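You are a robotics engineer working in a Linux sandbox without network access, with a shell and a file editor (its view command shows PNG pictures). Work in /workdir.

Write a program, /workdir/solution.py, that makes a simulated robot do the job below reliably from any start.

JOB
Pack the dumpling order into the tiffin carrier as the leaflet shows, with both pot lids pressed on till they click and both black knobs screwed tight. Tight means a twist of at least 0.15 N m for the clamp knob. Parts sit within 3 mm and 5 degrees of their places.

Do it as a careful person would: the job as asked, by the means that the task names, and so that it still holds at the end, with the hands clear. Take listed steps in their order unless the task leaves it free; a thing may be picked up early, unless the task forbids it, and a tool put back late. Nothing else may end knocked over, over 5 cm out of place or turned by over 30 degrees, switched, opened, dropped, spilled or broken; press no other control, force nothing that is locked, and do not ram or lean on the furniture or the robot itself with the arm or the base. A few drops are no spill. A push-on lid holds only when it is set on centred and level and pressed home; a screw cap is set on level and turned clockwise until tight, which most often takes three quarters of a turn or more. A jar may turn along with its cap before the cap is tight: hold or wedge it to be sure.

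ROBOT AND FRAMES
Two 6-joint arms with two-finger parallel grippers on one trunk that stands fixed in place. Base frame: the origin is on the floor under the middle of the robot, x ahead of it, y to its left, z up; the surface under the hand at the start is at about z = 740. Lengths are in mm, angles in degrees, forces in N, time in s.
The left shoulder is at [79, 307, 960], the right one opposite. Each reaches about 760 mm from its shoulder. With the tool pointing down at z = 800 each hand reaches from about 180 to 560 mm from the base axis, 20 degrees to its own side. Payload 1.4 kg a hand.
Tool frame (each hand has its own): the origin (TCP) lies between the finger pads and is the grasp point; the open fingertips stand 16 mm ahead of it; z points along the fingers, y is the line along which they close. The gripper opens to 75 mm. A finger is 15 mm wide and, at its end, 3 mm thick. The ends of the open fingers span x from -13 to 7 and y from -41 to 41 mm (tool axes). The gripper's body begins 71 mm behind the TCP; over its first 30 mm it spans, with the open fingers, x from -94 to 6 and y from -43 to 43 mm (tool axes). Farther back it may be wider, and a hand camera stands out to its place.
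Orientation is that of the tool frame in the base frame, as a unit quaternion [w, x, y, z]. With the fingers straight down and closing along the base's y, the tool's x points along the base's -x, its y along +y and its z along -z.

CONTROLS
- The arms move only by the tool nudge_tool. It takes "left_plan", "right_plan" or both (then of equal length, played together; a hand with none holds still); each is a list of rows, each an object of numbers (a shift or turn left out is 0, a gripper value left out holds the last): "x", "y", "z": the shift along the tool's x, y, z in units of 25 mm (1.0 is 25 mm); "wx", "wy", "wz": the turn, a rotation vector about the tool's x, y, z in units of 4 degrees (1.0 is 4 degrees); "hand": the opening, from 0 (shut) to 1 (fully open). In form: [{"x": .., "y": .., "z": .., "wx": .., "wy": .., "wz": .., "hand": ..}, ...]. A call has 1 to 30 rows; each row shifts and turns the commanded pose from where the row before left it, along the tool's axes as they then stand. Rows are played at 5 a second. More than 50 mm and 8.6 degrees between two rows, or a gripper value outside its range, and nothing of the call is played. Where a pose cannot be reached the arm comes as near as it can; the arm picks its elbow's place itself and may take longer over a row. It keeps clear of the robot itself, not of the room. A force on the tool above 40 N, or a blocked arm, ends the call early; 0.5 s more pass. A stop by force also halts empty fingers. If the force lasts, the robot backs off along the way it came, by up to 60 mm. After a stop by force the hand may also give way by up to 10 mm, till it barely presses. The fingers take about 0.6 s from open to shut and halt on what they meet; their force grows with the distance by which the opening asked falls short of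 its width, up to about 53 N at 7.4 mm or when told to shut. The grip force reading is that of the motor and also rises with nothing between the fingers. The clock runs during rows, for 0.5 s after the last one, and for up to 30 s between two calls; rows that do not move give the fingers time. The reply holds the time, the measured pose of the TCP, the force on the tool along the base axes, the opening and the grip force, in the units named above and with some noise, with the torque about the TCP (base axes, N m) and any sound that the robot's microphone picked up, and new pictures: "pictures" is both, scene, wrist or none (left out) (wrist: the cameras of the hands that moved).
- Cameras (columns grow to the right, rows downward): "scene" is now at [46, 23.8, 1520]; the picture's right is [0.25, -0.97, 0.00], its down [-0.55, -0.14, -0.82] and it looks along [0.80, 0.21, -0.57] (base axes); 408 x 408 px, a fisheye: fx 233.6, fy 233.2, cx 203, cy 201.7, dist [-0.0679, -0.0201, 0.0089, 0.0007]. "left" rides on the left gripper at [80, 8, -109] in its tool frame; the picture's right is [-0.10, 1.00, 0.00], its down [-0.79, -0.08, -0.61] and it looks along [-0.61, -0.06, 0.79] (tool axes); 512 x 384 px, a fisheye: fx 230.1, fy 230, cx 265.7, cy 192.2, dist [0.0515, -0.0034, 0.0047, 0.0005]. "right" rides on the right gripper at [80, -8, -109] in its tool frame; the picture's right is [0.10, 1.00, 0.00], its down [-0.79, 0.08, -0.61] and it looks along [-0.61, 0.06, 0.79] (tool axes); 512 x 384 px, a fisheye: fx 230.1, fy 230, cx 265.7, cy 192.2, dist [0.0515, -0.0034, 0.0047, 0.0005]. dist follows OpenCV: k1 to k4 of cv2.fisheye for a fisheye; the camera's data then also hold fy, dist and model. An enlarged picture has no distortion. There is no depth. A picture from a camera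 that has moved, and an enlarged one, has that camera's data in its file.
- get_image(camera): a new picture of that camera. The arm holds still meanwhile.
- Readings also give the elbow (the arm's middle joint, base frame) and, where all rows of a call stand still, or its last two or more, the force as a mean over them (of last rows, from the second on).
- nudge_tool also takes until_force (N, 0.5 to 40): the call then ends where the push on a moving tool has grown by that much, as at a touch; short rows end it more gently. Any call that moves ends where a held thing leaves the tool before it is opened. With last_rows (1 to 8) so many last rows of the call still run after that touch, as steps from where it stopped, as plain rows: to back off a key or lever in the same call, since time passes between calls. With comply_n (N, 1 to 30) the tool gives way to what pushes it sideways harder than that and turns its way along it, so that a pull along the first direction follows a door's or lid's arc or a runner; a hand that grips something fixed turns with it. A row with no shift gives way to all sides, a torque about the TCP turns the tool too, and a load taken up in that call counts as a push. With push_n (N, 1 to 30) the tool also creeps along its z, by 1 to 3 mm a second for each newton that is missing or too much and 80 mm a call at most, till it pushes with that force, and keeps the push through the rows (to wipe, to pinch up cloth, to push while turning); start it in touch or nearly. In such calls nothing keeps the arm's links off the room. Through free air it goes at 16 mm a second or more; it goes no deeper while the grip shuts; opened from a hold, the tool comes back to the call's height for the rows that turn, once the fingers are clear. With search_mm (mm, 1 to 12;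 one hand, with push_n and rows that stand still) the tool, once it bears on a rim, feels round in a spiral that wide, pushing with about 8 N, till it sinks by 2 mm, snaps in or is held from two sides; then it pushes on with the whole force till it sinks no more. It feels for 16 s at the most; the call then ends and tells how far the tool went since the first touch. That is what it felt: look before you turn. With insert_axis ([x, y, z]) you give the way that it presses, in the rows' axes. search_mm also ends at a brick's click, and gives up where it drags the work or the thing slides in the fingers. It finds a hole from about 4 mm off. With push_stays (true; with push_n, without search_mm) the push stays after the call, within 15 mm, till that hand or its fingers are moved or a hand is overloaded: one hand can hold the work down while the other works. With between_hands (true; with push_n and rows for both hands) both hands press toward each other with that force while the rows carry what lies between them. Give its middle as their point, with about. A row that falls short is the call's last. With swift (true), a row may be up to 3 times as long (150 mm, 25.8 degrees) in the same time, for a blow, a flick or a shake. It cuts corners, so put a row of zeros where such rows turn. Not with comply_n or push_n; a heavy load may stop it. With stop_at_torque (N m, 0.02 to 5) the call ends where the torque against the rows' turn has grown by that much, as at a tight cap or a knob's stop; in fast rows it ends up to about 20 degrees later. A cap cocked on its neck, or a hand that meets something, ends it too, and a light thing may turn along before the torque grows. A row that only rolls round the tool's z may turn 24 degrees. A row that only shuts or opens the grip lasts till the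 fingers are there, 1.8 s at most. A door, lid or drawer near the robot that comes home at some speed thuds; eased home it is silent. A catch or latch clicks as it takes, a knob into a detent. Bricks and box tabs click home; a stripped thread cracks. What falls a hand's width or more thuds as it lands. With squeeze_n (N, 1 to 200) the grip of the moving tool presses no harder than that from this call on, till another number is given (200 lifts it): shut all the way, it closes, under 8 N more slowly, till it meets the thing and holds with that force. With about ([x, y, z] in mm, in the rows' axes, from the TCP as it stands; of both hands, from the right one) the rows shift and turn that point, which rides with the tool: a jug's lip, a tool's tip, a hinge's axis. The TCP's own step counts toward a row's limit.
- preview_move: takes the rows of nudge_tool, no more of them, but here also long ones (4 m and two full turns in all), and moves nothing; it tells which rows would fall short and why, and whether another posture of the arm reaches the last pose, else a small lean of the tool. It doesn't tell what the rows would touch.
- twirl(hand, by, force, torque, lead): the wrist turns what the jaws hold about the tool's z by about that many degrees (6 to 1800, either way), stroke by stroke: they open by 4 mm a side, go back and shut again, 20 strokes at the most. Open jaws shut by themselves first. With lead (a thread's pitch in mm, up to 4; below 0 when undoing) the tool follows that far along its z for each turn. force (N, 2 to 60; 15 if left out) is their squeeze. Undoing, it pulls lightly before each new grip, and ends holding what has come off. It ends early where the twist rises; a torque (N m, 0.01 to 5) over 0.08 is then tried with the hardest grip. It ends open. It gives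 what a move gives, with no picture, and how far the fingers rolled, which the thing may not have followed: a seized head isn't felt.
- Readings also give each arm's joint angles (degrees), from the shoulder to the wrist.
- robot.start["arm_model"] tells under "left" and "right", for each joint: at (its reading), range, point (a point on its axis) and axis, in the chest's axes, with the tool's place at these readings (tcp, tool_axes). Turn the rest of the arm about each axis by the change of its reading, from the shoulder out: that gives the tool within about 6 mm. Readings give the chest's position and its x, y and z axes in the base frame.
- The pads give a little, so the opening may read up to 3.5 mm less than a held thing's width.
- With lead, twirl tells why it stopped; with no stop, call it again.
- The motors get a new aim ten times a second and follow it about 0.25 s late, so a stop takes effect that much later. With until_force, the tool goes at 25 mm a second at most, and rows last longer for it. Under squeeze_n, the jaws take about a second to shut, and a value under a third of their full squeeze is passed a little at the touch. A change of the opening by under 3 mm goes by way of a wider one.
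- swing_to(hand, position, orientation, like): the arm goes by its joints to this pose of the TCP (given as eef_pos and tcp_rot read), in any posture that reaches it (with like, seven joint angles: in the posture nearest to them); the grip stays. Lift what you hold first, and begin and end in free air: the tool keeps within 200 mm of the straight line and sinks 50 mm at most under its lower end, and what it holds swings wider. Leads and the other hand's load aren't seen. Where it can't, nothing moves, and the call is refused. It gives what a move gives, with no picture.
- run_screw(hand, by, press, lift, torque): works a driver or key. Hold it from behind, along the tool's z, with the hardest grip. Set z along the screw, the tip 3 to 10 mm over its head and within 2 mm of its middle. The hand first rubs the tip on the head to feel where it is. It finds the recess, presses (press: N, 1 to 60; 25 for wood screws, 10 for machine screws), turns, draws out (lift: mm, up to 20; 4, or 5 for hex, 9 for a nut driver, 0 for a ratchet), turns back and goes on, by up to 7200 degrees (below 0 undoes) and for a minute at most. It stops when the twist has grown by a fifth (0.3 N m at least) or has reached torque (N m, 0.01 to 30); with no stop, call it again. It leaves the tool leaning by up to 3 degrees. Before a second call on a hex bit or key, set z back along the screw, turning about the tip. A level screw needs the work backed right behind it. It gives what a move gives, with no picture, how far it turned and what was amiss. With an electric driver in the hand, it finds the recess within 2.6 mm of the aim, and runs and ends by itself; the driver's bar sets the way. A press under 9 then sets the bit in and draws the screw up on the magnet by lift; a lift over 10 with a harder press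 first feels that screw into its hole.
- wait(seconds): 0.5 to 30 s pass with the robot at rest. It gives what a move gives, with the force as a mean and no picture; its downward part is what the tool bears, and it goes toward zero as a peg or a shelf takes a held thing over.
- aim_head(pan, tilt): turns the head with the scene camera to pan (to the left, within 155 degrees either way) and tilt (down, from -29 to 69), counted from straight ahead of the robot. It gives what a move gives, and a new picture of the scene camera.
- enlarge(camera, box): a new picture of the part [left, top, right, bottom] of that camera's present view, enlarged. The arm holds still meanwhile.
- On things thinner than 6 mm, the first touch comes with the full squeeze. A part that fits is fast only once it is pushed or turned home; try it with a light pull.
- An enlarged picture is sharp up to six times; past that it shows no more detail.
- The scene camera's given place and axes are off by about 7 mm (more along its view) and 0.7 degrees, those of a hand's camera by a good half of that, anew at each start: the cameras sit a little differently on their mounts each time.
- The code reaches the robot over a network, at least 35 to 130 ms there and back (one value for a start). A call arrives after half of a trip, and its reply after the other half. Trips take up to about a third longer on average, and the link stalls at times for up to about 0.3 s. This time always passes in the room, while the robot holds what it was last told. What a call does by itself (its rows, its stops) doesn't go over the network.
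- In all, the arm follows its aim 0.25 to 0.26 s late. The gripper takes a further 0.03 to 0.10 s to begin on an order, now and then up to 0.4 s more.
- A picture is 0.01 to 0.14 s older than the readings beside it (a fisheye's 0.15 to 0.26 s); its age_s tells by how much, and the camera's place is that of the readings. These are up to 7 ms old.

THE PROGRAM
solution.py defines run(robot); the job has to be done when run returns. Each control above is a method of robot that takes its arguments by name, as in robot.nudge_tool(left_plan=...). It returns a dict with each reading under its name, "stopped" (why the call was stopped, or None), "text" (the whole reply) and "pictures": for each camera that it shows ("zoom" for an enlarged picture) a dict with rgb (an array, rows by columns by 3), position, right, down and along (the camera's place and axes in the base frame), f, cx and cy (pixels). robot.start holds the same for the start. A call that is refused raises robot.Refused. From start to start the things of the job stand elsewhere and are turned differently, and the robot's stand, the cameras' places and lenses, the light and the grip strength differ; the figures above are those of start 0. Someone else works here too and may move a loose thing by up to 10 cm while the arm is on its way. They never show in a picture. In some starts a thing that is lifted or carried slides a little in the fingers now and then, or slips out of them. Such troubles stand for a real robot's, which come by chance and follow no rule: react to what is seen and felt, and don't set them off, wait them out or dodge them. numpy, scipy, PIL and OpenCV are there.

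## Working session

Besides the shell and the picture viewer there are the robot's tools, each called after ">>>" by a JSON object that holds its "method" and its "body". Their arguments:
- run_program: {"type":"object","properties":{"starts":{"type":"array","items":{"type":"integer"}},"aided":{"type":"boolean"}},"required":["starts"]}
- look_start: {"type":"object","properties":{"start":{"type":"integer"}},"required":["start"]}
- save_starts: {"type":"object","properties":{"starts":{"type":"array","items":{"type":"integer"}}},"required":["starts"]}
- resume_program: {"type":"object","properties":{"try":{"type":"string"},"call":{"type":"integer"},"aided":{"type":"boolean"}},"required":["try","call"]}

Start 0 reads:
time: 0.0
left_eef_pos: [293.3, 409.1, 961.0]
left_tcp_rot: [-0.003, 0.0, 1.0, 0.006]
left_wrist_force: [0.3, 0.3, 0.2]
left_torque: [0.0, -0.01, -0.01]
left_gripper_width: 74.9
left_gripper_force: 0.0
left_joint angles: [-21.0, 5.8, 0.0, 102.8, 71.4, 90.8, -21.0]
left_elbow: [104.0, 317.0, 1223.0]
right_eef_pos: [360.5, -303.2, 962.4]
right_tcp_rot: [0.002, -0.002, 1.0, 0.003]
right_wrist_force: [-1.0, -0.2, 0.2]
right_torque: [-0.04, 0.0, 0.03]
right_gripper_width: 74.9
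right_gripper_force: 0.0
right_joint angles: [-0.6, 15.7, 0.0, 90.6, 73.5, 89.7, -0.8]
right_elbow: [151.9, -301.0, 1214.0]
chest position: [0.0, -0.0, 959.9]
chest axes: [[1.0, 0.0, 0.0], [0.0, 1.0, 0.0], [0.0, 0.0, 1.0]]
head pan, tilt: [14.5, 34.5]
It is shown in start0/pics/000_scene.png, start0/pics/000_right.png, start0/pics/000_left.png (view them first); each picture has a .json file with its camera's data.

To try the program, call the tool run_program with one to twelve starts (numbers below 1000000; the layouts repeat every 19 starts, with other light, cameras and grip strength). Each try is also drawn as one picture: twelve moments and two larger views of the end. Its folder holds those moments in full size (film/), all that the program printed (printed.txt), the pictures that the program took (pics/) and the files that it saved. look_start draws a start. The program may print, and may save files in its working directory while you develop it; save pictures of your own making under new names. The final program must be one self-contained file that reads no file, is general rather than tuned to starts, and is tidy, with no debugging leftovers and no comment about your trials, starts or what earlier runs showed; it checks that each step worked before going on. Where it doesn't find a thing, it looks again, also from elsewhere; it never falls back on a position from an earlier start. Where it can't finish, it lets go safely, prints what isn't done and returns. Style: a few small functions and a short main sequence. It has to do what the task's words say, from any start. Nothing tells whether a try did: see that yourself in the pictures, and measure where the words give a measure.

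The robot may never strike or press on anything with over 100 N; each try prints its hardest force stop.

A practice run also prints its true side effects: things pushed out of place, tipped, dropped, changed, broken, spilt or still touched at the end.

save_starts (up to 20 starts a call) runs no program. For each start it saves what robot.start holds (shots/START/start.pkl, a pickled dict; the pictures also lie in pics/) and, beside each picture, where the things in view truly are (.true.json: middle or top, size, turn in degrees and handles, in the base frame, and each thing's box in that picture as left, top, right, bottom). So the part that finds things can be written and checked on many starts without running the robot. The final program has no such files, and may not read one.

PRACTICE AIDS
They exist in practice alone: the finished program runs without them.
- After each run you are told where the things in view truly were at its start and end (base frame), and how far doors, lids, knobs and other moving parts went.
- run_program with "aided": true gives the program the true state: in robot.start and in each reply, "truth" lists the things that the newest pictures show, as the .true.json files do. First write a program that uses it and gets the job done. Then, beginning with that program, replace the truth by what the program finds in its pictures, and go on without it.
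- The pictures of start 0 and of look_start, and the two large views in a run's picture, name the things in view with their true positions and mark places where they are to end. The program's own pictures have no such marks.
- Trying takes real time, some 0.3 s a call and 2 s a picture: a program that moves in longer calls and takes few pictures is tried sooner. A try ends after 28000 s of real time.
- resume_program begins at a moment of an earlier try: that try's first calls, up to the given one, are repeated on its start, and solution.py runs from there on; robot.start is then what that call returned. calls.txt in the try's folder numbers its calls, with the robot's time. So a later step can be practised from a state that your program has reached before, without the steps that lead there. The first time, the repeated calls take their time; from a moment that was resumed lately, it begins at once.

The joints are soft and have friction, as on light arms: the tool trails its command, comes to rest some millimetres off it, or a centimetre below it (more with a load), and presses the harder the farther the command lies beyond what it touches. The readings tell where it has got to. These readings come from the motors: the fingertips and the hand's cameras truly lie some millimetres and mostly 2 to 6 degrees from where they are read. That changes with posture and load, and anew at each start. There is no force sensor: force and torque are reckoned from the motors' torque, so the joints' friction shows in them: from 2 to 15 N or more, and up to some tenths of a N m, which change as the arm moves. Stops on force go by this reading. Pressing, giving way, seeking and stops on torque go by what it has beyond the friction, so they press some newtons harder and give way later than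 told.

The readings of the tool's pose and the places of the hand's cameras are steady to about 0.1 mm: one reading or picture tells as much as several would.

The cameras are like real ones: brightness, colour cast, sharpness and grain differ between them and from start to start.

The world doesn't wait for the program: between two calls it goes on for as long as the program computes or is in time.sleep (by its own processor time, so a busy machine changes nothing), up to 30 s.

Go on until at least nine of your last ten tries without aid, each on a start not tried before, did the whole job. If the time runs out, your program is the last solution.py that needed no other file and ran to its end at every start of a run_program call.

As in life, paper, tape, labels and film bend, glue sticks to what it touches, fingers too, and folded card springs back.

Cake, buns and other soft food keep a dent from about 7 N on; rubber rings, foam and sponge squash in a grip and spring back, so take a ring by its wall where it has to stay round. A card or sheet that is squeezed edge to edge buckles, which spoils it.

```bash
cd /workdir; ls -laR . | head -60; cat start0/pics/*.json; nproc; free -g; python3 -c "import cv2, scipy, numpy; print(cv2.__version__, scipy.__version__, numpy.__version__)"; pip list 2>/dev/null
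```

```text
.:
total 16
drwxr-xr-x  4 agent agent 4096 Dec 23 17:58 .
drwxr-xr-x 22 root  root  4096 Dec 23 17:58 ..
drwxr-xr-x  2 agent agent 4096 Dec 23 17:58 pics
drwxr-xr-x  3 agent agent 4096 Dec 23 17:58 start0

./pics:
total 8
drwxr-xr-x 2 agent agent 4096 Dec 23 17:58 .
drwxr-xr-x 4 agent agent 4096 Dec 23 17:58 ..

./start0:
total 12
drwxr-xr-x 3 agent agent 4096 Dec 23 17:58 .
drwxr-xr-x 4 agent agent 4096 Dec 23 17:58 ..
drwxr-xr-x 2 agent agent 4096 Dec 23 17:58 pics

./start0/pics:
total 820
drwxr-xr-x 2 agent agent   4096 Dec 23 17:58 .
drwxr-xr-x 3 agent agent   4096 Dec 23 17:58 ..
-rw-r--r-- 1 agent agent    273 Jan  1  1970 000_left.json
-rw-r--r-- 1 agent agent 245542 Jan  1  1970 000_left.png
-rw-r--r-- 1 agent agent    268 Jan  1  1970 000_right.json
-rw-r--r-- 1 agent agent 321308 Jan  1  1970 000_right.png
-rw-r--r-- 1 agent agent    266 Jan  1  1970 000_scene.json
-rw-r--r-- 1 agent agent 247537 Jan  1  1970 000_scene.png
{"position": [213.2, 414.5, 1072.3], "right": [0.0971, 0.9951, 0.0142], "down": [0.7892, -0.0856, 0.6081], "along": [0.6064, -0.0479, -0.7937], "f": 230.1, "cx": 265.7, "cy": 192.2, "fy": 230.0, "dist": [0.0515, -0.0034, 0.0047, 0.0005], "model": "fisheye", "age_s": 0.218}{"position": [279.6, -312.2, 1071.5], "right": [-0.1, 0.995, 0.0061], "down": [0.7837, 0.0749, 0.6166], "along": [0.613, 0.0664, -0.7873], "f": 230.1, "cx": 265.7, "cy": 192.2, "fy": 230.0, "dist": [0.0515, -0.0034, 0.0047, 0.0005], "model": "fisheye", "age_s": 0.183}{"position": [46.0, 23.8, 1520.0], "right": [0.251, -0.968, 0.0], "down": [-0.5479, -0.142, -0.8244], "along": [0.798, 0.2069, -0.566], "f": 233.6, "cx": 203.0, "cy": 201.7, "fy": 233.2, "dist": [-0.0679, -0.0201, 0.0089, 0.0007], "model": "fisheye", "age_s": 0.153}2
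               total        used        free      shared  buff/cache   available
Mem:               3           0           3           0           0           3
Swap:              0           0           0
4.12.0 1.16.1 2.3.5
```

View /workdir/start0/pics/000_scene.png

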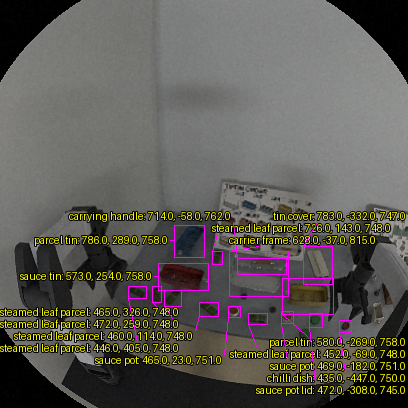

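View /workdir/start0/pics/000_right.png

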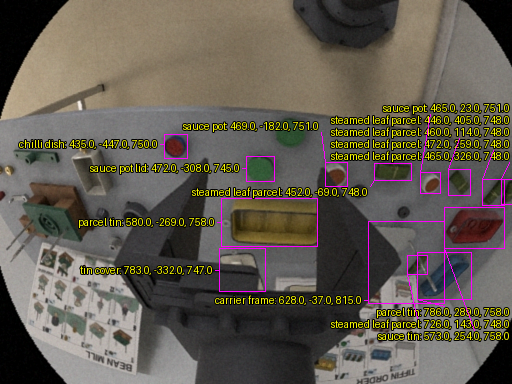

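View /workdir/start0/pics/000_left.png

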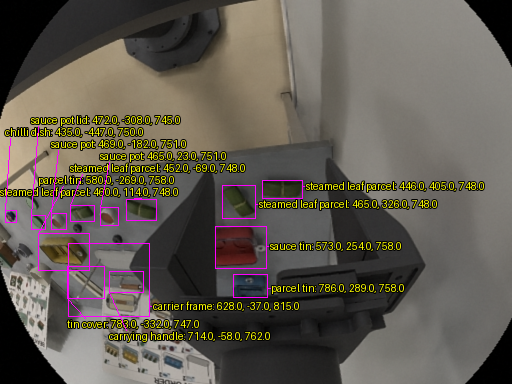

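>>> {"method": "save_starts", "body": {"starts": [0,1,2,3,4,5,6,7,8,9,10,11,12,13,14,15,16,17,18]}}

```text
shots/0: start.pkl, pics/000_scene.true.json, pics/000_right.true.json, pics/000_left.true.json
shots/1: start.pkl, pics/000_scene.true.json, pics/000_right.true.json, pics/000_left.true.json
shots/2: start.pkl, pics/000_scene.true.json, pics/000_right.true.json, pics/000_left.true.json
shots/3: start.pkl, pics/000_scene.true.json, pics/000_right.true.json, pics/000_left.true.json
shots/4: start.pkl, pics/000_scene.true.json, pics/000_right.true.json, pics/000_left.true.json
shots/5: start.pkl, pics/000_scene.true.json, pics/000_right.true.json, pics/000_left.true.json
shots/6: start.pkl, pics/000_scene.true.json, pics/000_right.true.json, pics/000_left.true.json
shots/7: start.pkl, pics/000_scene.true.json, pics/000_right.true.json, pics/000_left.true.json
shots/8: start.pkl, pics/000_scene.true.json, pics/000_right.true.json, pics/000_left.true.json
shots/9: start.pkl, pics/000_scene.true.json, pics/000_right.true.json, pics/000_left.true.json
shots/10: start.pkl, pics/000_scene.true.json, pics/000_right.true.json, pics/000_left.true.json
shots/11: start.pkl, pics/000_scene.true.json, pics/000_right.true.json, pics/000_left.true.json
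shots/12: start.pkl, pics/000_scene.true.json, pics/000_right.true.json, pics/000_left.true.json
shots/13: start.pkl, pics/000_scene.true.json, pics/000_right.true.json, pics/000_left.true.json
shots/14: start.pkl, pics/000_scene.true.json, pics/000_right.true.json, pics/000_left.true.json
shots/15: start.pkl, pics/000_scene.true.json, pics/000_right.true.json, pics/000_left.true.json
shots/16: start.pkl, pics/000_scene.true.json, pics/000_right.true.json, pics/000_left.true.json
shots/17: start.pkl, pics/000_scene.true.json, pics/000_right.true.json, pics/000_left.true.json
shots/18: start.pkl, pics/000_scene.true.json, pics/000_right.true.json, pics/000_left.true.json
```

>>> {"method": "look_start", "body": {"start": 1}}

```text
time: 0.0
left_eef_pos: [250.5, 479.7, 961.1]
left_tcp_rot: [-0.003, -0.001, 1.0, 0.006]
left_wrist_force: [-0.4, -0.3, 0.4]
left_torque: [0.01, -0.01, -0.01]
left_gripper_width: 74.9
left_gripper_force: 0.0
left_joint angles: [-37.0, 5.1, 0.0, 103.6, 71.1, 90.8, -36.9]
left_elbow: [95.1, 326.2, 1223.0]
right_eef_pos: [309.1, -127.2, 962.8]
right_tcp_rot: [0.003, -0.003, 1.0, -0.001]
right_wrist_force: [-0.4, 0.1, 0.0]
right_torque: [0.02, 0.02, 0.01]
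right_gripper_width: 74.9
right_gripper_force: 0.1
right_joint angles: [30.6, 14.8, 0.0, 91.7, 73.3, 90.2, 30.4]
right_elbow: [135.0, -255.1, 1215.0]
chest position: [0.1, -0.0, 959.8]
chest axes: [[1.0, 0.0004, 0.0], [-0.0004, 1.0, 0.0], [0.0, 0.0, 1.0]]
head pan, tilt: [-8.8, 43.7]
pictures: runs/002_start1/pics/000_scene.png, runs/002_start1/pics/000_right.png, runs/002_start1/pics/000_left.png
```

```bash
cd /workdir; cat shots/0/pics/000_scene.true.json; echo; ls shots/0/pics; python3 -c "
import pickle
d=pickle.load(open('shots/0/start.pkl','rb'))
for k,v in d.items():
    if k=='pictures':
        for c,p in v.items(): print(c,{a:(b if a!='rgb' else b.shape) for a,b in p.items()})
    else: print(k,':',v)
"
```

```text
{"time_s": 0.0, "things": [{"name": "carrier frame", "centre": [628.0, -37.0, 815.0], "size": [212.0, 80.0, 151.0], "yaw": -92.0, "tilt": 0, "foot_top_z": [740.0, 891.0], "box": [229, 251, 288, 296]}, {"name": "parcel tin", "centre": [786.0, 289.0, 758.0], "size": [210.0, 84.0, 36.0], "yaw": 171.0, "tilt": 0, "foot_top_z": [740.0, 776.0], "box": [174, 225, 204, 257]}, {"name": "steamed leaf parcel", "centre": [465.0, 326.0, 748.0], "size": [68.0, 28.0, 17.0], "yaw": 20.0, "tilt": 0, "foot_top_z": [740.0, 757.0], "box": [152, 286, 161, 302]}, {"name": "steamed leaf parcel", "centre": [472.0, 259.0, 748.0], "size": [68.0, 28.0, 17.0], "yaw": -16.0, "tilt": 0, "foot_top_z": [740.0, 757.0], "box": [164, 290, 181, 306]}, {"name": "steamed leaf parcel", "centre": [460.0, 114.0, 748.0], "size": [68.0, 28.0, 17.0], "yaw": 62.0, "tilt": 0, "foot_top_z": [740.0, 757.0], "box": [199, 302, 218, 316]}, {"name": "parcel tin", "centre": [580.0, -269.0, 758.0], "size": [210.0, 84.0, 36.0], "yaw": -89.0, "tilt": 0, "foot_top_z": [740.0, 776.0], "box": [282, 278, 333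, 314]}, {"name": "steamed leaf parcel", "centre": [446.0, 405.0, 748.0], "size": [68.0, 28.0, 17.0], "yaw": 81.0, "tilt": 0, "foot_top_z": [740.0, 757.0], "box": [128, 286, 146, 298]}, {"name": "steamed leaf parcel", "centre": [726.0, 143.0, 748.0], "size": [68.0, 28.0, 17.0], "yaw": 178.0, "tilt": 0, "foot_top_z": [740.0, 757.0], "box": [212, 251, 222, 264]}, {"name": "steamed leaf parcel", "centre": [452.0, -69.0, 748.0], "size": [68.0, 28.0, 17.0], "yaw": -87.0, "tilt": 0, "foot_top_z": [740.0, 757.0], "box": [248, 313, 267, 324]}, {"name": "sauce tin", "centre": [573.0, 254.0, 758.0], "size": [210.0, 84.0, 36.0], "yaw": -90.0, "tilt": 0, "foot_top_z": [740.0, 776.0], "box": [158, 263, 208, 290]}, {"name": "sauce pot", "centre": [465.0, 23.0, 751.0], "size": [38.0, 38.0, 22.0], "yaw": 1.0, "tilt": 0, "foot_top_z": [740.0, 762.0], "box": [228, 306, 240, 317]}, {"name": "sauce pot", "centre": [469.0, -182.0, 751.0], "size": [38.0, 38.0, 22.0], "yaw": 17.0, "tilt": 0, "foot_top_z": [740.0, 762.0], "box": [281, 311, 293, 323]}, {"name": "chilli dish", "centre": [435.0, -447.0, 750.0], "size": [35.0, 35.0, 20.0], "yaw": 111.0, "tilt": 0, "foot_top_z": [740.0, 760.0], "box": [339, 320, 351, 332]}, {"name": "tin cover", "centre": [783.0, -332.0, 747.0], "size": [210.0, 84.0, 14.0], "yaw": -166.0, "tilt": 0, "foot_top_z": [740.0, 754.0], "box": [303, 246, 332, 284]}, {"name": "carrying handle", "centre": [714.0, -58.0, 762.0], "size": [212.0, 20.0, 44.0], "yaw": -87.0, "tilt": 0, "foot_top_z": [740.0, 784.0], "box": [237, 258, 286, 274]}, {"name": "sauce pot lid", "centre": [472.0, -308.0, 745.0], "size": [45.0, 45.0, 10.0], "yaw": -81.0, "tilt": 0, "foot_top_z": [740.0, 750.0], "box": [309, 313, 322, 327]}]}
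000_left.json
000_left.png
000_left.true.json
000_right.json
000_right.png
000_right.true.json
000_scene.json
000_scene.png
000_scene.true.json
stopped : None
text : time: 0.0
left_eef_pos: [293.3, 409.1, 961.0]
left_tcp_rot: [-0.003, 0.0, 1.0, 0.006]
left_wrist_force: [0.3, 0.3, 0.2]
left_torque: [0.0, -0.01, -0.01]
left_gripper_width: 74.9
left_gripper_force: 0.0
left_joint angles: [-21.0, 5.8, 0.0, 102.8, 71.4, 90.8, -21.0]
left_elbow: [104.0, 317.0, 1223.0]
right_eef_pos: [360.5, -303.2, 962.4]
right_tcp_rot: [0.002, -0.002, 1.0, 0.003]
right_wrist_force: [-1.0, -0.2, 0.2]
right_torque: [-0.04, 0.0, 0.03]
right_gripper_width: 74.9
right_gripper_force: 0.0
right_joint angles: [-0.6, 15.7, 0.0, 90.6, 73.5, 89.7, -0.8]
right_elbow: [151.9, -301.0, 1214.0]
chest position: [0.0, -0.0, 959.9]
chest axes: [[1.0, 0.0, 0.0], [0.0, 1.0, 0.0], [0.0, 0.0, 1.0]]
head pan, tilt: [14.5, 34.5]
time : 0.0
left_eef_pos : [293.3, 409.1, 961.0]
left_tcp_rot : [-0.003, 0.0, 1.0, 0.006]
left_wrist_force : [0.3, 0.3, 0.2]
left_torque : [0.0, -0.01, -0.01]
left_gripper_width : 74.9
left_gripper_force : 0.0
left_joint angles : [-21.0, 5.8, 0.0, 102.8, 71.4, 90.8, -21.0]
left_elbow : [104.0, 317.0, 1223.0]
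right_eef_pos : [360.5, -303.2, 962.4]
right_tcp_rot : [0.002, -0.002, 1.0, 0.003]
right_wrist_force : [-1.0, -0.2, 0.2]
right_torque : [-0.04, 0.0, 0.03]
right_gripper_width : 74.9
right_gripper_force : 0.0
right_joint angles : [-0.6, 15.7, 0.0, 90.6, 73.5, 89.7, -0.8]
right_elbow : [151.9, -301.0, 1214.0]
chest position : [0.0, -0.0, 959.9]
chest axes : [[1.0, 0.0, 0.0], [0.0, 1.0, 0.0], [0.0, 0.0, 1.0]]
head pan, tilt : [14.5, 34.5]
scene {'position': array([  46. ,   23.8, 1520. ]), 'right': array([ 0.251, -0.968,  0.   ]), 'down': array([-0.5479, -0.142 , -0.8244]), 'along': array([ 0.798 ,  0.2069, -0.566 ]), 'f': 233.6, 'cx': 203.0, 'cy': 201.7, 'fy': 233.2, 'dist': array([-0.0679, -0.0201,  0.0089,  0.0007]), 'model': 'fisheye', 'age_s': 0.153, 'rgb': (408, 408, 3)}
right {'position': array([ 279.6, -312.2, 1071.5]), 'right': array([-0.1   ,  0.995 ,  0.0061]), 'down': array([0.7837, 0.0749, 0.6166]), 'along': array([ 0.613 ,  0.0664, -0.7873]), 'f': 230.1, 'cx': 265.7, 'cy': 192.2, 'fy': 230.0, 'dist': array([ 0.0515, -0.0034,  0.0047,  0.0005]), 'model': 'fisheye', 'age_s': 0.183, 'rgb': (384, 512, 3)}
left {'position': array([ 213.2,  414.5, 1072.3]), 'right': array([0.0971, 0.9951, 0.0142]), 'down': array([ 0.7892, -0.0856,  0.6081]), 'along': array([ 0.6064, -0.0479, -0.7937]), 'f': 230.1, 'cx': 265.7, 'cy': 192.2, 'fy': 230.0, 'dist': array([ 0.0515, -0.0034,  0.0047,  0.0005]), 'model': 'fisheye', 'age_s': 0.218, 'rgb': (384, 512, 3)}
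arm_model : {'left': {'at': [-21.04, 5.83, 0.0, 102.85, 71.35, 90.8, -20.99], 'range': [[-148.0, 173.0], [-88.0, 118.0], [0.0, 0.0], [2.0, 175.0], [-88.0, 88.0], [2.0, 178.0], [-118.0, 118.0]], 'point': [[60.0, 300.0, -40.9], [78.7, 307.2, 0.0], [78.7, 307.2, 0.0], [103.7, 316.8, 262.6], [338.3, 407.0, 241.0], [375.1, 421.2, 167.0], [338.0, 407.5, 131.7]], 'axis': [[0.0, 0.0, -1.0], [-0.359, 0.9333, 0.0], [0.0, 0.0, 0.0], [-0.359, 0.9333, 0.0], [-0.359, 0.9333, 0.0], [0.9333, 0.359, -0.0006], [0.0055, -0.0128, 0.9999]], 'slides': [False, False, False, False, False, False, False], 'tcp': [293.3, 409.1, 1.0], 'tool_axes': [[-1.0, -0.0008, 0.0055], [-0.0007, 0.9999, 0.0129], [-0.0055, 0.0128, -0.9999]]}, 'right': {'at': [-0.63, 15.73, 0.0, 90.59, 73.49, 89.72, -0.79], 'range': [[-148.0, 173.0], [-88.0, 118.0], [0.0, 0.0], [2.0, 175.0], [-88.0, 88.0], [2.0, 178.0], [-118.0, 118.0]], 'point': [[60.0, -300.0, -40.9], [80.0, -300.2, 0.0], [80.0, -300.2, 0.0], [151.6, -301.0, 254.1], [403.5, -303.7, 242.9], [443.3, -304.2, 169.0], [403.9, -303.6, 133.6]], 'axis': [[0.0, 0.0, 1.0], [0.0109, 0.9999, 0.0], [0.0, 0.0, 0.0], [0.0109, 0.9999, 0.0], [0.0109, 0.9999, 0.0], [-0.9999, 0.0109, -0.0034], [0.0034, 0.0048, -1.0]], 'slides': [False, False, False, False, False, False, False], 'tcp': [360.3, -303.1, 2.4], 'tool_axes': [[-1.0, -0.0028, -0.0035], [-0.0028, 1.0, 0.0048], [0.0034, 0.0048, -1.0]]}}
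```

```bash
cd /workdir; cat > solution.py <<'E'
from PIL import Image
def run(robot):
    r = robot.aim_head(pan=0, tilt=45)
    print(r.keys())
    Image.fromarray(r['pictures']['scene']['rgb']).save('head.png')
    for i,b in enumerate([[140,120,340,320],[180,130,310,220],[100,180,240,300],[220,180,360,300]]):
        z = robot.enlarge(camera='scene', box=b)
        p = z['pictures']['zoom']
        print({k:(v if k!='rgb' else v.shape) for k,v in p.items()})
        print(z['text'])
E
python3 - <<'E'
import json,glob
for s in range(19):
    th={}
    for c in ['scene','left','right']:
        for t in json.load(open(f'shots/{s}/pics/000_{c}.true.json'))['things']:
            th[(t['name'],tuple(t['centre']))]=t
    print('---',s)
    for k in sorted(th): print('  ',k[0],[int(x) for x in k[1]],th[k]['yaw'],th[k]['size'] if s<3 else '', th[k]['tilt'] or '')
E
```

```text
--- 0
   carrier frame [628, -37, 815] -92.0 [212.0, 80.0, 151.0] 
   carrying handle [714, -58, 762] -87.0 [212.0, 20.0, 44.0] 
   chilli dish [435, -447, 750] 111.0 [35.0, 35.0, 20.0] 
   parcel tin [580, -269, 758] -89.0 [210.0, 84.0, 36.0] 
   parcel tin [786, 289, 758] 171.0 [210.0, 84.0, 36.0] 
   sauce pot [465, 23, 751] 1.0 [38.0, 38.0, 22.0] 
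   sauce pot [469, -182, 751] 17.0 [38.0, 38.0, 22.0] 
   sauce pot lid [472, -308, 745] -81.0 [45.0, 45.0, 10.0] 
   sauce tin [573, 254, 758] -90.0 [210.0, 84.0, 36.0] 
   steamed leaf parcel [446, 405, 748] 81.0 [68.0, 28.0, 17.0] 
   steamed leaf parcel [452, -69, 748] -87.0 [68.0, 28.0, 17.0] 
   steamed leaf parcel [460, 114, 748] 62.0 [68.0, 28.0, 17.0] 
   steamed leaf parcel [465, 326, 748] 20.0 [68.0, 28.0, 17.0] 
   steamed leaf parcel [472, 259, 748] -16.0 [68.0, 28.0, 17.0] 
   steamed leaf parcel [726, 143, 748] 178.0 [68.0, 28.0, 17.0] 
   tin cover [783, -332, 747] -166.0 [210.0, 84.0, 14.0] 
--- 1
   carrier frame [623, 69, 815] -82.0 [212.0, 80.0, 151.0] 
   carrying handle [723, 87, 762] -90.0 [212.0, 20.0, 44.0] 
   chilli dish [453, -220, 750] 103.0 [35.0, 35.0, 20.0] 
   parcel tin [572, -168, 758] -89.0 [210.0, 84.0, 36.0] 
   parcel tin [692, 313, 758] -89.0 [210.0, 84.0, 36.0] 
   sauce pot [432, -40, 751] -13.0 [38.0, 38.0, 22.0] 
   sauce pot [456, 34, 751] -72.0 [38.0, 38.0, 22.0] 
   sauce pot lid [440, -119, 745] -22.0 [45.0, 45.0, 10.0] 
   sauce tin [566, 332, 758] -99.0 [210.0, 84.0, 36.0] 
   steamed leaf parcel [418, 500, 748] 44.0 [68.0, 28.0, 17.0] 
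   steamed leaf parcel [431, 426, 748] 8.0 [68.0, 28.0, 17.0] 
   steamed leaf parcel [438, 255, 748] -179.0 [68.0, 28.0, 17.0] 
   steamed leaf parcel [441, 131, 748] 26.0 [68.0, 28.0, 17.0] 
   steamed leaf parcel [453, 343, 748] 154.0 [68.0, 28.0, 17.0] 
   steamed leaf parcel [551, 500, 748] -103.0 [68.0, 28.0, 17.0] 
   tin cover [683, -200, 747] -89.0 [210.0, 84.0, 14.0] 
--- 2
   carrier frame [572, -27, 815] -96.0 [212.0, 80.0, 151.0] 
   carrying handle [683, -28, 762] -95.0 [212.0, 20.0, 44.0] 
   chilli dish [380, -459, 750] -76.0 [35.0, 35.0, 20.0] 
   parcel tin [504, -351, 758] -74.0 [210.0, 84.0, 36.0] 
   parcel tin [700, 295, 758] -114.0 [210.0, 84.0, 36.0] 
   sauce pot [413, -188, 751] -100.0 [38.0, 38.0, 22.0] 
   sauce pot [475, -55, 751] 51.0 [38.0, 38.0, 22.0] 
   sauce pot lid [404, -46, 745] 112.0 [45.0, 45.0, 10.0] 
   sauce tin [532, 228, 758] -89.0 [210.0, 84.0, 36.0] 
   steamed leaf parcel [369, 407, 748] 0.0 [68.0, 28.0, 17.0] 
   steamed leaf parcel [394, 163, 748] -1.0 [68.0, 28.0, 17.0] 
   steamed leaf parcel [395, 100, 748] -9.0 [68.0, 28.0, 17.0] 
   steamed leaf parcel [403, 29, 748] 13.0 [68.0, 28.0, 17.0] 
   steamed leaf parcel [410, 220, 748] -165.0 [68.0, 28.0, 17.0] 
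   steamed leaf parcel [509, 414, 748] 2.0 [68.0, 28.0, 17.0] 
   tin cover [655, -284, 747] -84.0 [210.0, 84.0, 14.0] 
--- 3
   carrier frame [613, 121, 815] -97.0  
   carrying handle [744, 82, 762] -88.0  
   chilli dish [450, -287, 750] -86.0  
   parcel tin [570, -110, 758] -90.0  
   parcel tin [704, 391, 758] -93.0  
   sauce pot [419, 38, 751] -117.0  
   sauce pot [491, 58, 751] -176.0  
   sauce pot lid [515, 144, 745] -92.0  
   sauce tin [587, 501, 758] -91.0  
   steamed leaf parcel [431, 146, 748] -28.0  
   steamed leaf parcel [442, 306, 748] -38.0  
   steamed leaf parcel [457, 443, 748] 159.0  
   steamed leaf parcel [488, 567, 748] -17.0  
   steamed leaf parcel [508, 226, 748] 17.0  
   steamed leaf parcel [568, 334, 748] 72.0  
   tin cover [756, -165, 747] -3.0  
--- 4
   carrier frame [618, -18, 815] -86.0  
   carrying handle [709, 11, 762] -95.0  
   chilli dish [469, -508, 750] 60.0  
   parcel tin [547, -256, 758] -90.0  
   parcel tin [695, 242, 758] -90.0  
   sauce pot [436, -192, 751] 11.0  
   sauce pot [520, -84, 751] -173.0  
   sauce pot lid [546, -469, 745] 148.0  
   sauce tin [576, 215, 758] -94.0  
   steamed leaf parcel [442, 207, 748] -21.0  
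   steamed leaf parcel [446, -85, 748] -88.0  
   steamed leaf parcel [465, 292, 748] 120.0  
   steamed leaf parcel [469, 131, 748] 18.0  
   steamed leaf parcel [514, 71, 748] 11.0  
   steamed leaf parcel [549, 412, 748] -161.0  
   tin cover [728, -301, 747] -75.0  
--- 5
   carrier frame [553, 30, 815] -90.0  
   carrying handle [620, 47, 762] 88.0  
   chilli dish [482, -427, 750] -18.0  
   parcel tin [493, -226, 758] -85.0  
   parcel tin [649, 287, 758] -83.0  
   sauce pot [383, -103, 751] 91.0  
   sauce pot [681, 5, 751] -151.0  
   sauce pot lid [401, -165, 745] 95.0  
   sauce tin [517, 325, 758] 85.0  
   steamed leaf parcel [365, 373, 748] -8.0  
   steamed leaf parcel [400, 275, 748] 20.0  
   steamed leaf parcel [406, -31, 748] -119.0  
   steamed leaf parcel [409, 59, 748] 16.0  
   steamed leaf parcel [439, 490, 748] 88.0  
   steamed leaf parcel [506, 181, 748] 12.0  
   tin cover [634, -218, 747] -96.0  
--- 6
   carrier frame [662, 18, 815] -70.0  
   carrying handle [763, 35, 762] -89.0  
   chilli dish [482, -266, 750] -5.0  
   parcel tin [618, -220, 758] -91.0  
   parcel tin [736, 303, 758] -93.0  
   sauce pot [443, 7, 751] -138.0  
   sauce pot [525, -125, 751] 9.0  
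   sauce pot lid [515, -420, 745] -92.0  
   sauce tin [619, 273, 758] -89.0  
   steamed leaf parcel [487, 173, 748] 102.0  
   steamed leaf parcel [489, 446, 748] 115.0  
   steamed leaf parcel [490, 265, 748] -11.0  
   steamed leaf parcel [516, 342, 748] 3.0  
   steamed leaf parcel [523, 78, 748] 10.0  
   steamed leaf parcel [596, 426, 748] -158.0  
   tin cover [725, -236, 747] -90.0  
--- 7
   carrier frame [574, 64, 815] -92.0  
   carrying handle [667, 79, 762] -90.0  
   chilli dish [485, -15, 750] -149.0  
   parcel tin [526, -165, 758] -89.0  
   parcel tin [636, 317, 758] -91.0  
   sauce pot [379, -176, 751] -47.0  
   sauce pot [399, -32, 751] 27.0  
   sauce pot lid [387, -106, 745] 91.0  
   sauce tin [515, 325, 758] -90.0  
   steamed leaf parcel [369, 50, 748] 98.0  
   steamed leaf parcel [369, 487, 748] 84.0  
   steamed leaf parcel [405, 384, 748] 10.0  
   steamed leaf parcel [411, 302, 748] 5.0  
   steamed leaf parcel [439, 509, 748] 24.0  
   steamed leaf parcel [455, 125, 748] 151.0  
   tin cover [638, -170, 747] -88.0  
--- 8
   carrier frame [567, 146, 815] -122.0  
   carrying handle [693, 137, 762] 92.0  
   chilli dish [349, -111, 750] 84.0  
   parcel tin [514, -123, 758] -90.0  
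   parcel tin [633, 428, 758] -85.0  
   sauce pot [390, -180, 751] 123.0  
   sauce pot [424, 39, 751] 81.0  
   sauce pot lid [381, -40, 745] -64.0  
   sauce tin [509, 380, 758] -91.0  
   steamed leaf parcel [388, 371, 748] 141.0  
   steamed leaf parcel [392, 244, 748] -12.0  
   steamed leaf parcel [392, 459, 748] -92.0  
   steamed leaf parcel [409, 156, 748] -18.0  
   steamed leaf parcel [416, 303, 748] 3.0  
   steamed leaf parcel [419, 553, 748] 32.0  
   tin cover [650, -161, 747] -98.0  
--- 9
   carrier frame [615, 127, 815] -89.0  
   carrying handle [698, 180, 762] -86.0  
   chilli dish [442, -84, 750] -177.0  
   parcel tin [551, -214, 758] 104.0  
   parcel tin [697, 426, 758] -91.0  
   sauce pot [440, -18, 751] 19.0  
   sauce pot [528, -52, 751] 41.0  
   sauce pot lid [420, 78, 745] -4.0  
   sauce tin [578, 426, 758] -90.0  
   steamed leaf parcel [443, 161, 748] -30.0  
   steamed leaf parcel [444, 536, 748] 66.0  
   steamed leaf parcel [460, 353, 748] 22.0  
   steamed leaf parcel [467, 450, 748] -138.0  
   steamed leaf parcel [473, 265, 748] -11.0  
   steamed leaf parcel [585, 273, 748] -9.0  
   tin cover [688, -120, 747] -88.0  
--- 10
   carrier frame [624, 63, 815] -101.0  
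   carrying handle [722, 137, 762] -95.0  
   chilli dish [413, -265, 750] 89.0  
   parcel tin [568, -170, 758] -91.0  
   parcel tin [731, 417, 758] -91.0  
   sauce pot [421, -371, 751] -178.0  
   sauce pot [482, 185, 751] -107.0  
   sauce pot lid [437, -55, 745] 96.0  
   sauce tin [579, 320, 758] -86.0  
   steamed leaf parcel [435, -181, 748] -147.0  
   steamed leaf parcel [454, 127, 748] 5.0  
   steamed leaf parcel [460, 433, 748] -114.0  
   steamed leaf parcel [471, 55, 748] 85.0  
   steamed leaf parcel [480, 334, 748] 0.0  
   steamed leaf parcel [568, 528, 748] -86.0  
   tin cover [683, -214, 747] -88.0  
--- 11
   carrier frame [603, 130, 815] -90.0  
   carrying handle [728, 136, 762] -91.0  
   chilli dish [440, 29, 750] -99.0  
   parcel tin [560, -160, 758] -98.0  
   parcel tin [693, 406, 758] -90.0  
   sauce pot [452, -52, 751] 76.0  
   sauce pot [481, 91, 751] -4.0  
   sauce pot lid [437, -284, 745] -48.0  
   sauce tin [581, 368, 758] -91.0  
   steamed leaf parcel [434, 295, 748] -9.0  
   steamed leaf parcel [456, 359, 748] -164.0  
   steamed leaf parcel [467, 143, 748] -175.0  
   steamed leaf parcel [476, 212, 748] 3.0  
   steamed leaf parcel [476, 467, 748] 4.0  
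   steamed leaf parcel [582, 549, 748] 165.0  
   tin cover [692, -109, 747] -93.0  
--- 12
   carrier frame [578, 19, 815] -83.0  
   carrying handle [669, 60, 762] -84.0  
   chilli dish [403, -319, 750] 174.0  
   parcel tin [528, -245, 758] -87.0  
   parcel tin [691, 314, 758] 141.0  
   sauce pot [376, -7, 751] -130.0  
   sauce pot [477, 77, 751] -24.0  
   sauce pot lid [464, -439, 745] 80.0  
   sauce tin [518, 280, 758] -92.0  
   steamed leaf parcel [355, -217, 748] 78.0  
   steamed leaf parcel [369, 92, 748] -88.0  
   steamed leaf parcel [395, 336, 748] -18.0  
   steamed leaf parcel [399, 265, 748] 161.0  
   steamed leaf parcel [410, 191, 748] -15.0  
   steamed leaf parcel [508, 487, 748] -123.0  
   tin cover [638, -220, 747] -88.0  
--- 13
   carrier frame [652, 37, 815] -102.0  
   carrying handle [739, 51, 762] -90.0  
   chilli dish [580, -397, 750] -74.0  
   parcel tin [629, -242, 758] -88.0  
   parcel tin [733, 283, 758] -78.0  
   sauce pot [480, -232, 751] 57.0  
   sauce pot [516, 4, 751] 76.0  
   sauce pot lid [511, -127, 745] 102.0  
   sauce tin [609, 298, 758] 89.0  
   steamed leaf parcel [503, 373, 748] 10.0  
   steamed leaf parcel [508, 191, 748] 19.0  
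   steamed leaf parcel [510, 315, 748] 4.0  
   steamed leaf parcel [511, 265, 748] 2.0  
   steamed leaf parcel [513, 86, 748] 10.0  
   steamed leaf parcel [544, 473, 748] -142.0  
   tin cover [746, -252, 747] -90.0  
--- 14
   carrier frame [577, 18, 815] -86.0  
   carrying handle [662, 31, 762] -87.0  
   chilli dish [405, -206, 750] -50.0  
   parcel tin [522, -240, 758] -96.0  
   parcel tin [725, 333, 758] -75.0  
   sauce pot [366, -64, 751] -114.0  
   sauce pot [447, -78, 751] -150.0  
   sauce pot lid [474, 51, 745] 94.0  
   sauce tin [518, 280, 758] -92.0  
   steamed leaf parcel [385, 19, 748] -2.0  
   steamed leaf parcel [385, 258, 748] 6.0  
   steamed leaf parcel [387, 324, 748] 16.0  
   steamed leaf parcel [396, 435, 748] -61.0  
   steamed leaf parcel [400, 195, 748] -10.0  
   steamed leaf parcel [424, 135, 748] 179.0  
   tin cover [637, -242, 747] -92.0  
--- 15
   carrier frame [633, 96, 815] -86.0  
   carrying handle [731, 80, 762] -89.0  
   chilli dish [518, -385, 750] 79.0  
   parcel tin [553, -211, 758] 91.0  
   parcel tin [745, 427, 758] 177.0  
   sauce pot [522, 33, 751] 43.0  
   sauce pot [575, -62, 751] -62.0  
   sauce pot lid [489, -48, 745] 120.0  
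   sauce tin [571, 345, 758] -87.0  
   steamed leaf parcel [436, 506, 748] -101.0  
   steamed leaf parcel [445, 286, 748] -160.0  
   steamed leaf parcel [446, 173, 748] -113.0  
   steamed leaf parcel [526, 136, 748] 88.0  
   steamed leaf parcel [547, 505, 748] 48.0  
   steamed leaf parcel [687, 276, 748] 68.0  
   tin cover [667, -169, 747] -91.0  
--- 16
   carrier frame [603, -20, 815] -90.0  
   carrying handle [733, 29, 762] -95.0  
   chilli dish [408, -394, 750] 68.0  
   parcel tin [570, -300, 758] -90.0  
   parcel tin [751, 279, 758] -94.0  
   sauce pot [434, -79, 751] 17.0  
   sauce pot [511, -134, 751] 130.0  
   sauce pot lid [477, -217, 745] -21.0  
   sauce tin [555, 222, 758] -87.0  
   steamed leaf parcel [398, -4, 748] 89.0  
   steamed leaf parcel [436, 108, 748] -53.0  
   steamed leaf parcel [448, 311, 748] 118.0  
   steamed leaf parcel [484, 30, 748] -7.0  
   steamed leaf parcel [588, 393, 748] -33.0  
   steamed leaf parcel [673, 30, 748] -89.0  
   tin cover [711, -295, 747] -90.0  
--- 17
   carrier frame [534, 16, 815] -99.0  
   carrying handle [625, 14, 762] 85.0  
   chilli dish [376, -395, 750] 134.0  
   parcel tin [443, -224, 758] -91.0  
   parcel tin [595, 305, 758] -91.0  
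   sauce pot [331, -16, 751] 98.0  
   sauce pot [360, 86, 751] -151.0  
   sauce pot lid [342, -146, 745] 80.0  
   sauce tin [470, 266, 758] -91.0  
   steamed leaf parcel [342, 265, 748] 2.0  
   steamed leaf parcel [348, 201, 748] 0.0  
   steamed leaf parcel [362, 462, 748] -40.0  
   steamed leaf parcel [364, 320, 748] -11.0  
   steamed leaf parcel [423, 100, 748] 77.0  
   steamed leaf parcel [550, 473, 748] -173.0  
   tin cover [672, -300, 747] 80.0  
--- 18
   carrier frame [651, 129, 815] -93.0  
   carrying handle [747, 144, 762] -75.0  
   chilli dish [562, -294, 750] -58.0  
   parcel tin [634, -121, 758] -90.0  
   parcel tin [742, 380, 758] -88.0  
   sauce pot [498, -21, 751] 117.0  
   sauce pot [561, 90, 751] -22.0  
   sauce pot lid [524, -126, 745] 87.0  
   sauce tin [617, 362, 758] -82.0  
   steamed leaf parcel [486, 387, 748] -172.0  
   steamed leaf parcel [491, 440, 748] 0.0  
   steamed leaf parcel [494, 505, 748] 93.0  
   steamed leaf parcel [501, 292, 748] 1.0  
   steamed leaf parcel [557, 201, 748] -102.0  
   steamed leaf parcel [560, 575, 748] 70.0  
   tin cover [763, -151, 747] -87.0  
```

>>> {"method": "run_program", "body": {"starts": [0], "aided": true}}

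```text
start 0: the program ran to its end; ended at 2 s after 5 calls; force stops 0; side effects: none; picture: runs/003_start0/film.png
truly, at the start (base frame, mm): carrier frame middle [628.0, -37.0, 815.0], turned -92.0 degrees; parcel tin middle [786.0, 289.0, 758.0], turned 171.0 degrees; steamed leaf parcel middle [465.0, 326.0, 748.0], turned 20.0 degrees; steamed leaf parcel middle [472.0, 259.0, 748.0], turned -16.0 degrees; steamed leaf parcel middle [460.0, 114.0, 748.0], turned 62.0 degrees; parcel tin middle [580.0, -269.0, 758.0], turned -89.0 degrees; steamed leaf parcel middle [446.0, 405.0, 748.0], turned 81.0 degrees; steamed leaf parcel middle [726.0, 143.0, 748.0], turned 178.0 degrees; steamed leaf parcel middle [452.0, -69.0, 748.0], turned -87.0 degrees; sauce tin middle [573.0, 254.0, 758.0], turned -90.0 degrees; sauce pot middle [465.0, 23.0, 751.0], turned 1.0 degrees; sauce pot middle [469.0, -182.0, 751.0], turned 17.0 degrees; chilli dish middle [435.0, -447.0, 750.0], turned 111.0 degrees; tin cover middle [783.0, -332.0, 747.0], turned -166.0 degrees; carrying handle middle [714.0, -58.0, 762.0], turned -87.0 degrees; sauce pot lid middle [472.0, -308.0, 745.0], turned -81.0 degrees
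truly, at the end (base frame, mm): carrier frame middle [628.0, -37.0, 815.0], turned -92.0 degrees; parcel tin middle [786.0, 289.0, 758.0], turned 171.0 degrees; steamed leaf parcel middle [465.0, 326.0, 748.0], turned 20.0 degrees; steamed leaf parcel middle [472.0, 259.0, 748.0], turned -16.0 degrees; steamed leaf parcel middle [460.0, 114.0, 748.0], turned 62.0 degrees; parcel tin middle [580.0, -269.0, 758.0], turned -89.0 degrees; steamed leaf parcel middle [446.0, 405.0, 748.0], turned 81.0 degrees; steamed leaf parcel middle [726.0, 143.0, 748.0], turned 178.0 degrees; steamed leaf parcel middle [452.0, -69.0, 748.0], turned -87.0 degrees; sauce tin middle [573.0, 254.0, 758.0], turned -90.0 degrees; sauce pot middle [465.0, 23.0, 751.0], turned 1.0 degrees; sauce pot middle [469.0, -182.0, 751.0], turned 17.0 degrees; chilli dish middle [435.0, -447.0, 750.0], turned 111.0 degrees; tin cover middle [783.0, -332.0, 747.0], turned -166.0 degrees; carrying handle middle [714.0, -58.0, 762.0], turned -87.0 degrees; sauce pot lid middle [472.0, -308.0, 745.0], turned -81.0 degrees
dict_keys(['stopped', 'text', 'time', 'left_eef_pos', 'left_tcp_rot', 'left_wrist_force', 'left_torque', 'left_gripper_width', 'left_gripper_force', 'left_joint angles', 'left_elbow', 'right_eef_pos', 'right_tcp_rot', 'right_wrist_force', 'right_torque', 'right_gripper_width', 'right_gripper_force', 'right_joint angles', 'right_elbow', 'chest position', 'chest axes', 'head pan, tilt', 'truth', 'pictures'])
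{'position': array([ 4.1100e+01, -1.0000e-01,  1.5033e+03]), 'right': array([-9.e-04, -1.e+00,  0.e+00]), 'down': array([-7.065e-01,  6.000e-04, -7.077e-01]), 'along': array([ 7.077e-01, -6.000e-04, -7.065e-01]), 'f': 358.2, 'cx': 115.6, 'cy': 157.7, 'age_s': 0.16, 'rgb': (408, 408, 3)}
1.53 times; it has an f, cx and cy of its own
{'position': array([ 4.1100e+01, -1.0000e-01,  1.5033e+03]), 'right': array([-9.e-04, -1.e+00,  0.e+00]), 'down': array([-7.065e-01,  6.000e-04, -7.077e-01]), 'along': array([ 7.077e-01, -7.000e-04, -7.065e-01]), 'f': 648.0, 'cx': 66.5, 'cy': 290.3, 'age_s': 0.159, 'rgb': (408, 408, 3)}
2.77 times; it has an f, cx and cy of its own
{'position': array([ 4.1100e+01, -1.0000e-01,  1.5033e+03]), 'right': array([-9.e-04, -1.e+00,  0.e+00]), 'down': array([-7.065e-01,  7.000e-04, -7.077e-01]), 'along': array([ 7.077e-01, -7.000e-04, -7.065e-01]), 'f': 583.9, 'cx': 306.6, 'cy': 86.9, 'age_s': 0.159, 'rgb': (408, 408, 3)}
2.50 times; it has an f, cx and cy of its own
{'position': array([ 4.1100e+01, -1.0000e-01,  1.5033e+03]), 'right': array([-9.e-04, -1.e+00,  0.e+00]), 'down': array([-7.065e-01,  7.000e-04, -7.077e-01]), 'along': array([ 7.077e-01, -7.000e-04, -7.065e-01]), 'f': 468.8, 'cx': -34.6, 'cy': 92.5, 'age_s': 0.178, 'rgb': (408, 408, 3)}
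2.01 times; it has an f, cx and cy of its own
```

```bash
cd /workdir; ls -R runs/003_start0; cat runs/003_start0/calls.txt
```

```text
runs/003_start0:
calls.txt
film
film.png
head.png
pics
printed.txt
solution.py

runs/003_start0/film:
00_0s.png
01_0s.png
02_0s.png
03_1s.png
04_1s.png
05_1s.png
06_1s.png
07_1s.png
08_1s.png
09_2s.png
10_2s.png
11_2s.png

runs/003_start0/pics:
000_left.json
000_left.png
000_right.json
000_right.png
000_scene.json
000_scene.png
001_scene.json
001_scene.png
002_zoom.json
002_zoom.png
003_zoom.json
003_zoom.png
004_zoom.json
004_zoom.png
005_zoom.json
005_zoom.png
1 1.2 s aim_head
2 1.5 s enlarge
3 1.6 s enlarge
4 1.7 s enlarge
5 1.8 s enlarge
```

View /workdir/runs/003_start0/film.png

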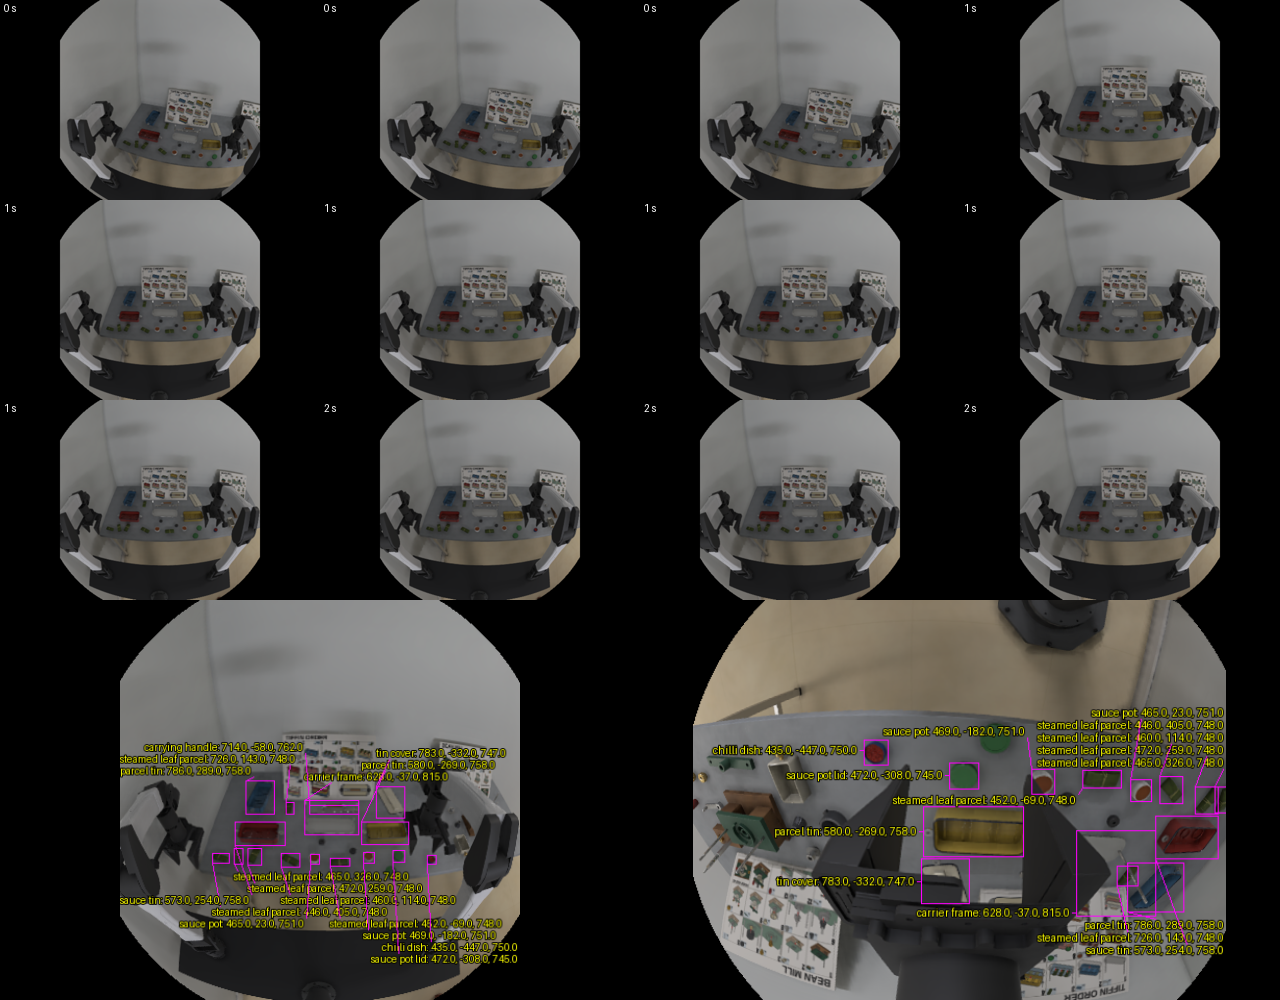

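```bash
cd /workdir; cat > solution.py <<'E'
from PIL import Image
import numpy as np
def run(robot):
    r = robot.aim_head(pan=0, tilt=45)
    def mosaic(x0,y0,nx,ny,s,name):
        rows=[]
        for j in range(ny):
            rows.append(np.hstack([robot.enlarge(camera='scene', box=[x0+i*s,y0+j*s,x0+(i+1)*s,y0+(j+1)*s])['pictures']['zoom']['rgb'] for i in range(nx)]))
        Image.fromarray(np.vstack(rows)).save(name)
    mosaic(160,130,3,2,36,'leaflet.png')
    mosaic(100,170,4,2,60,'table.png')
E
```

```text
(no output)
```

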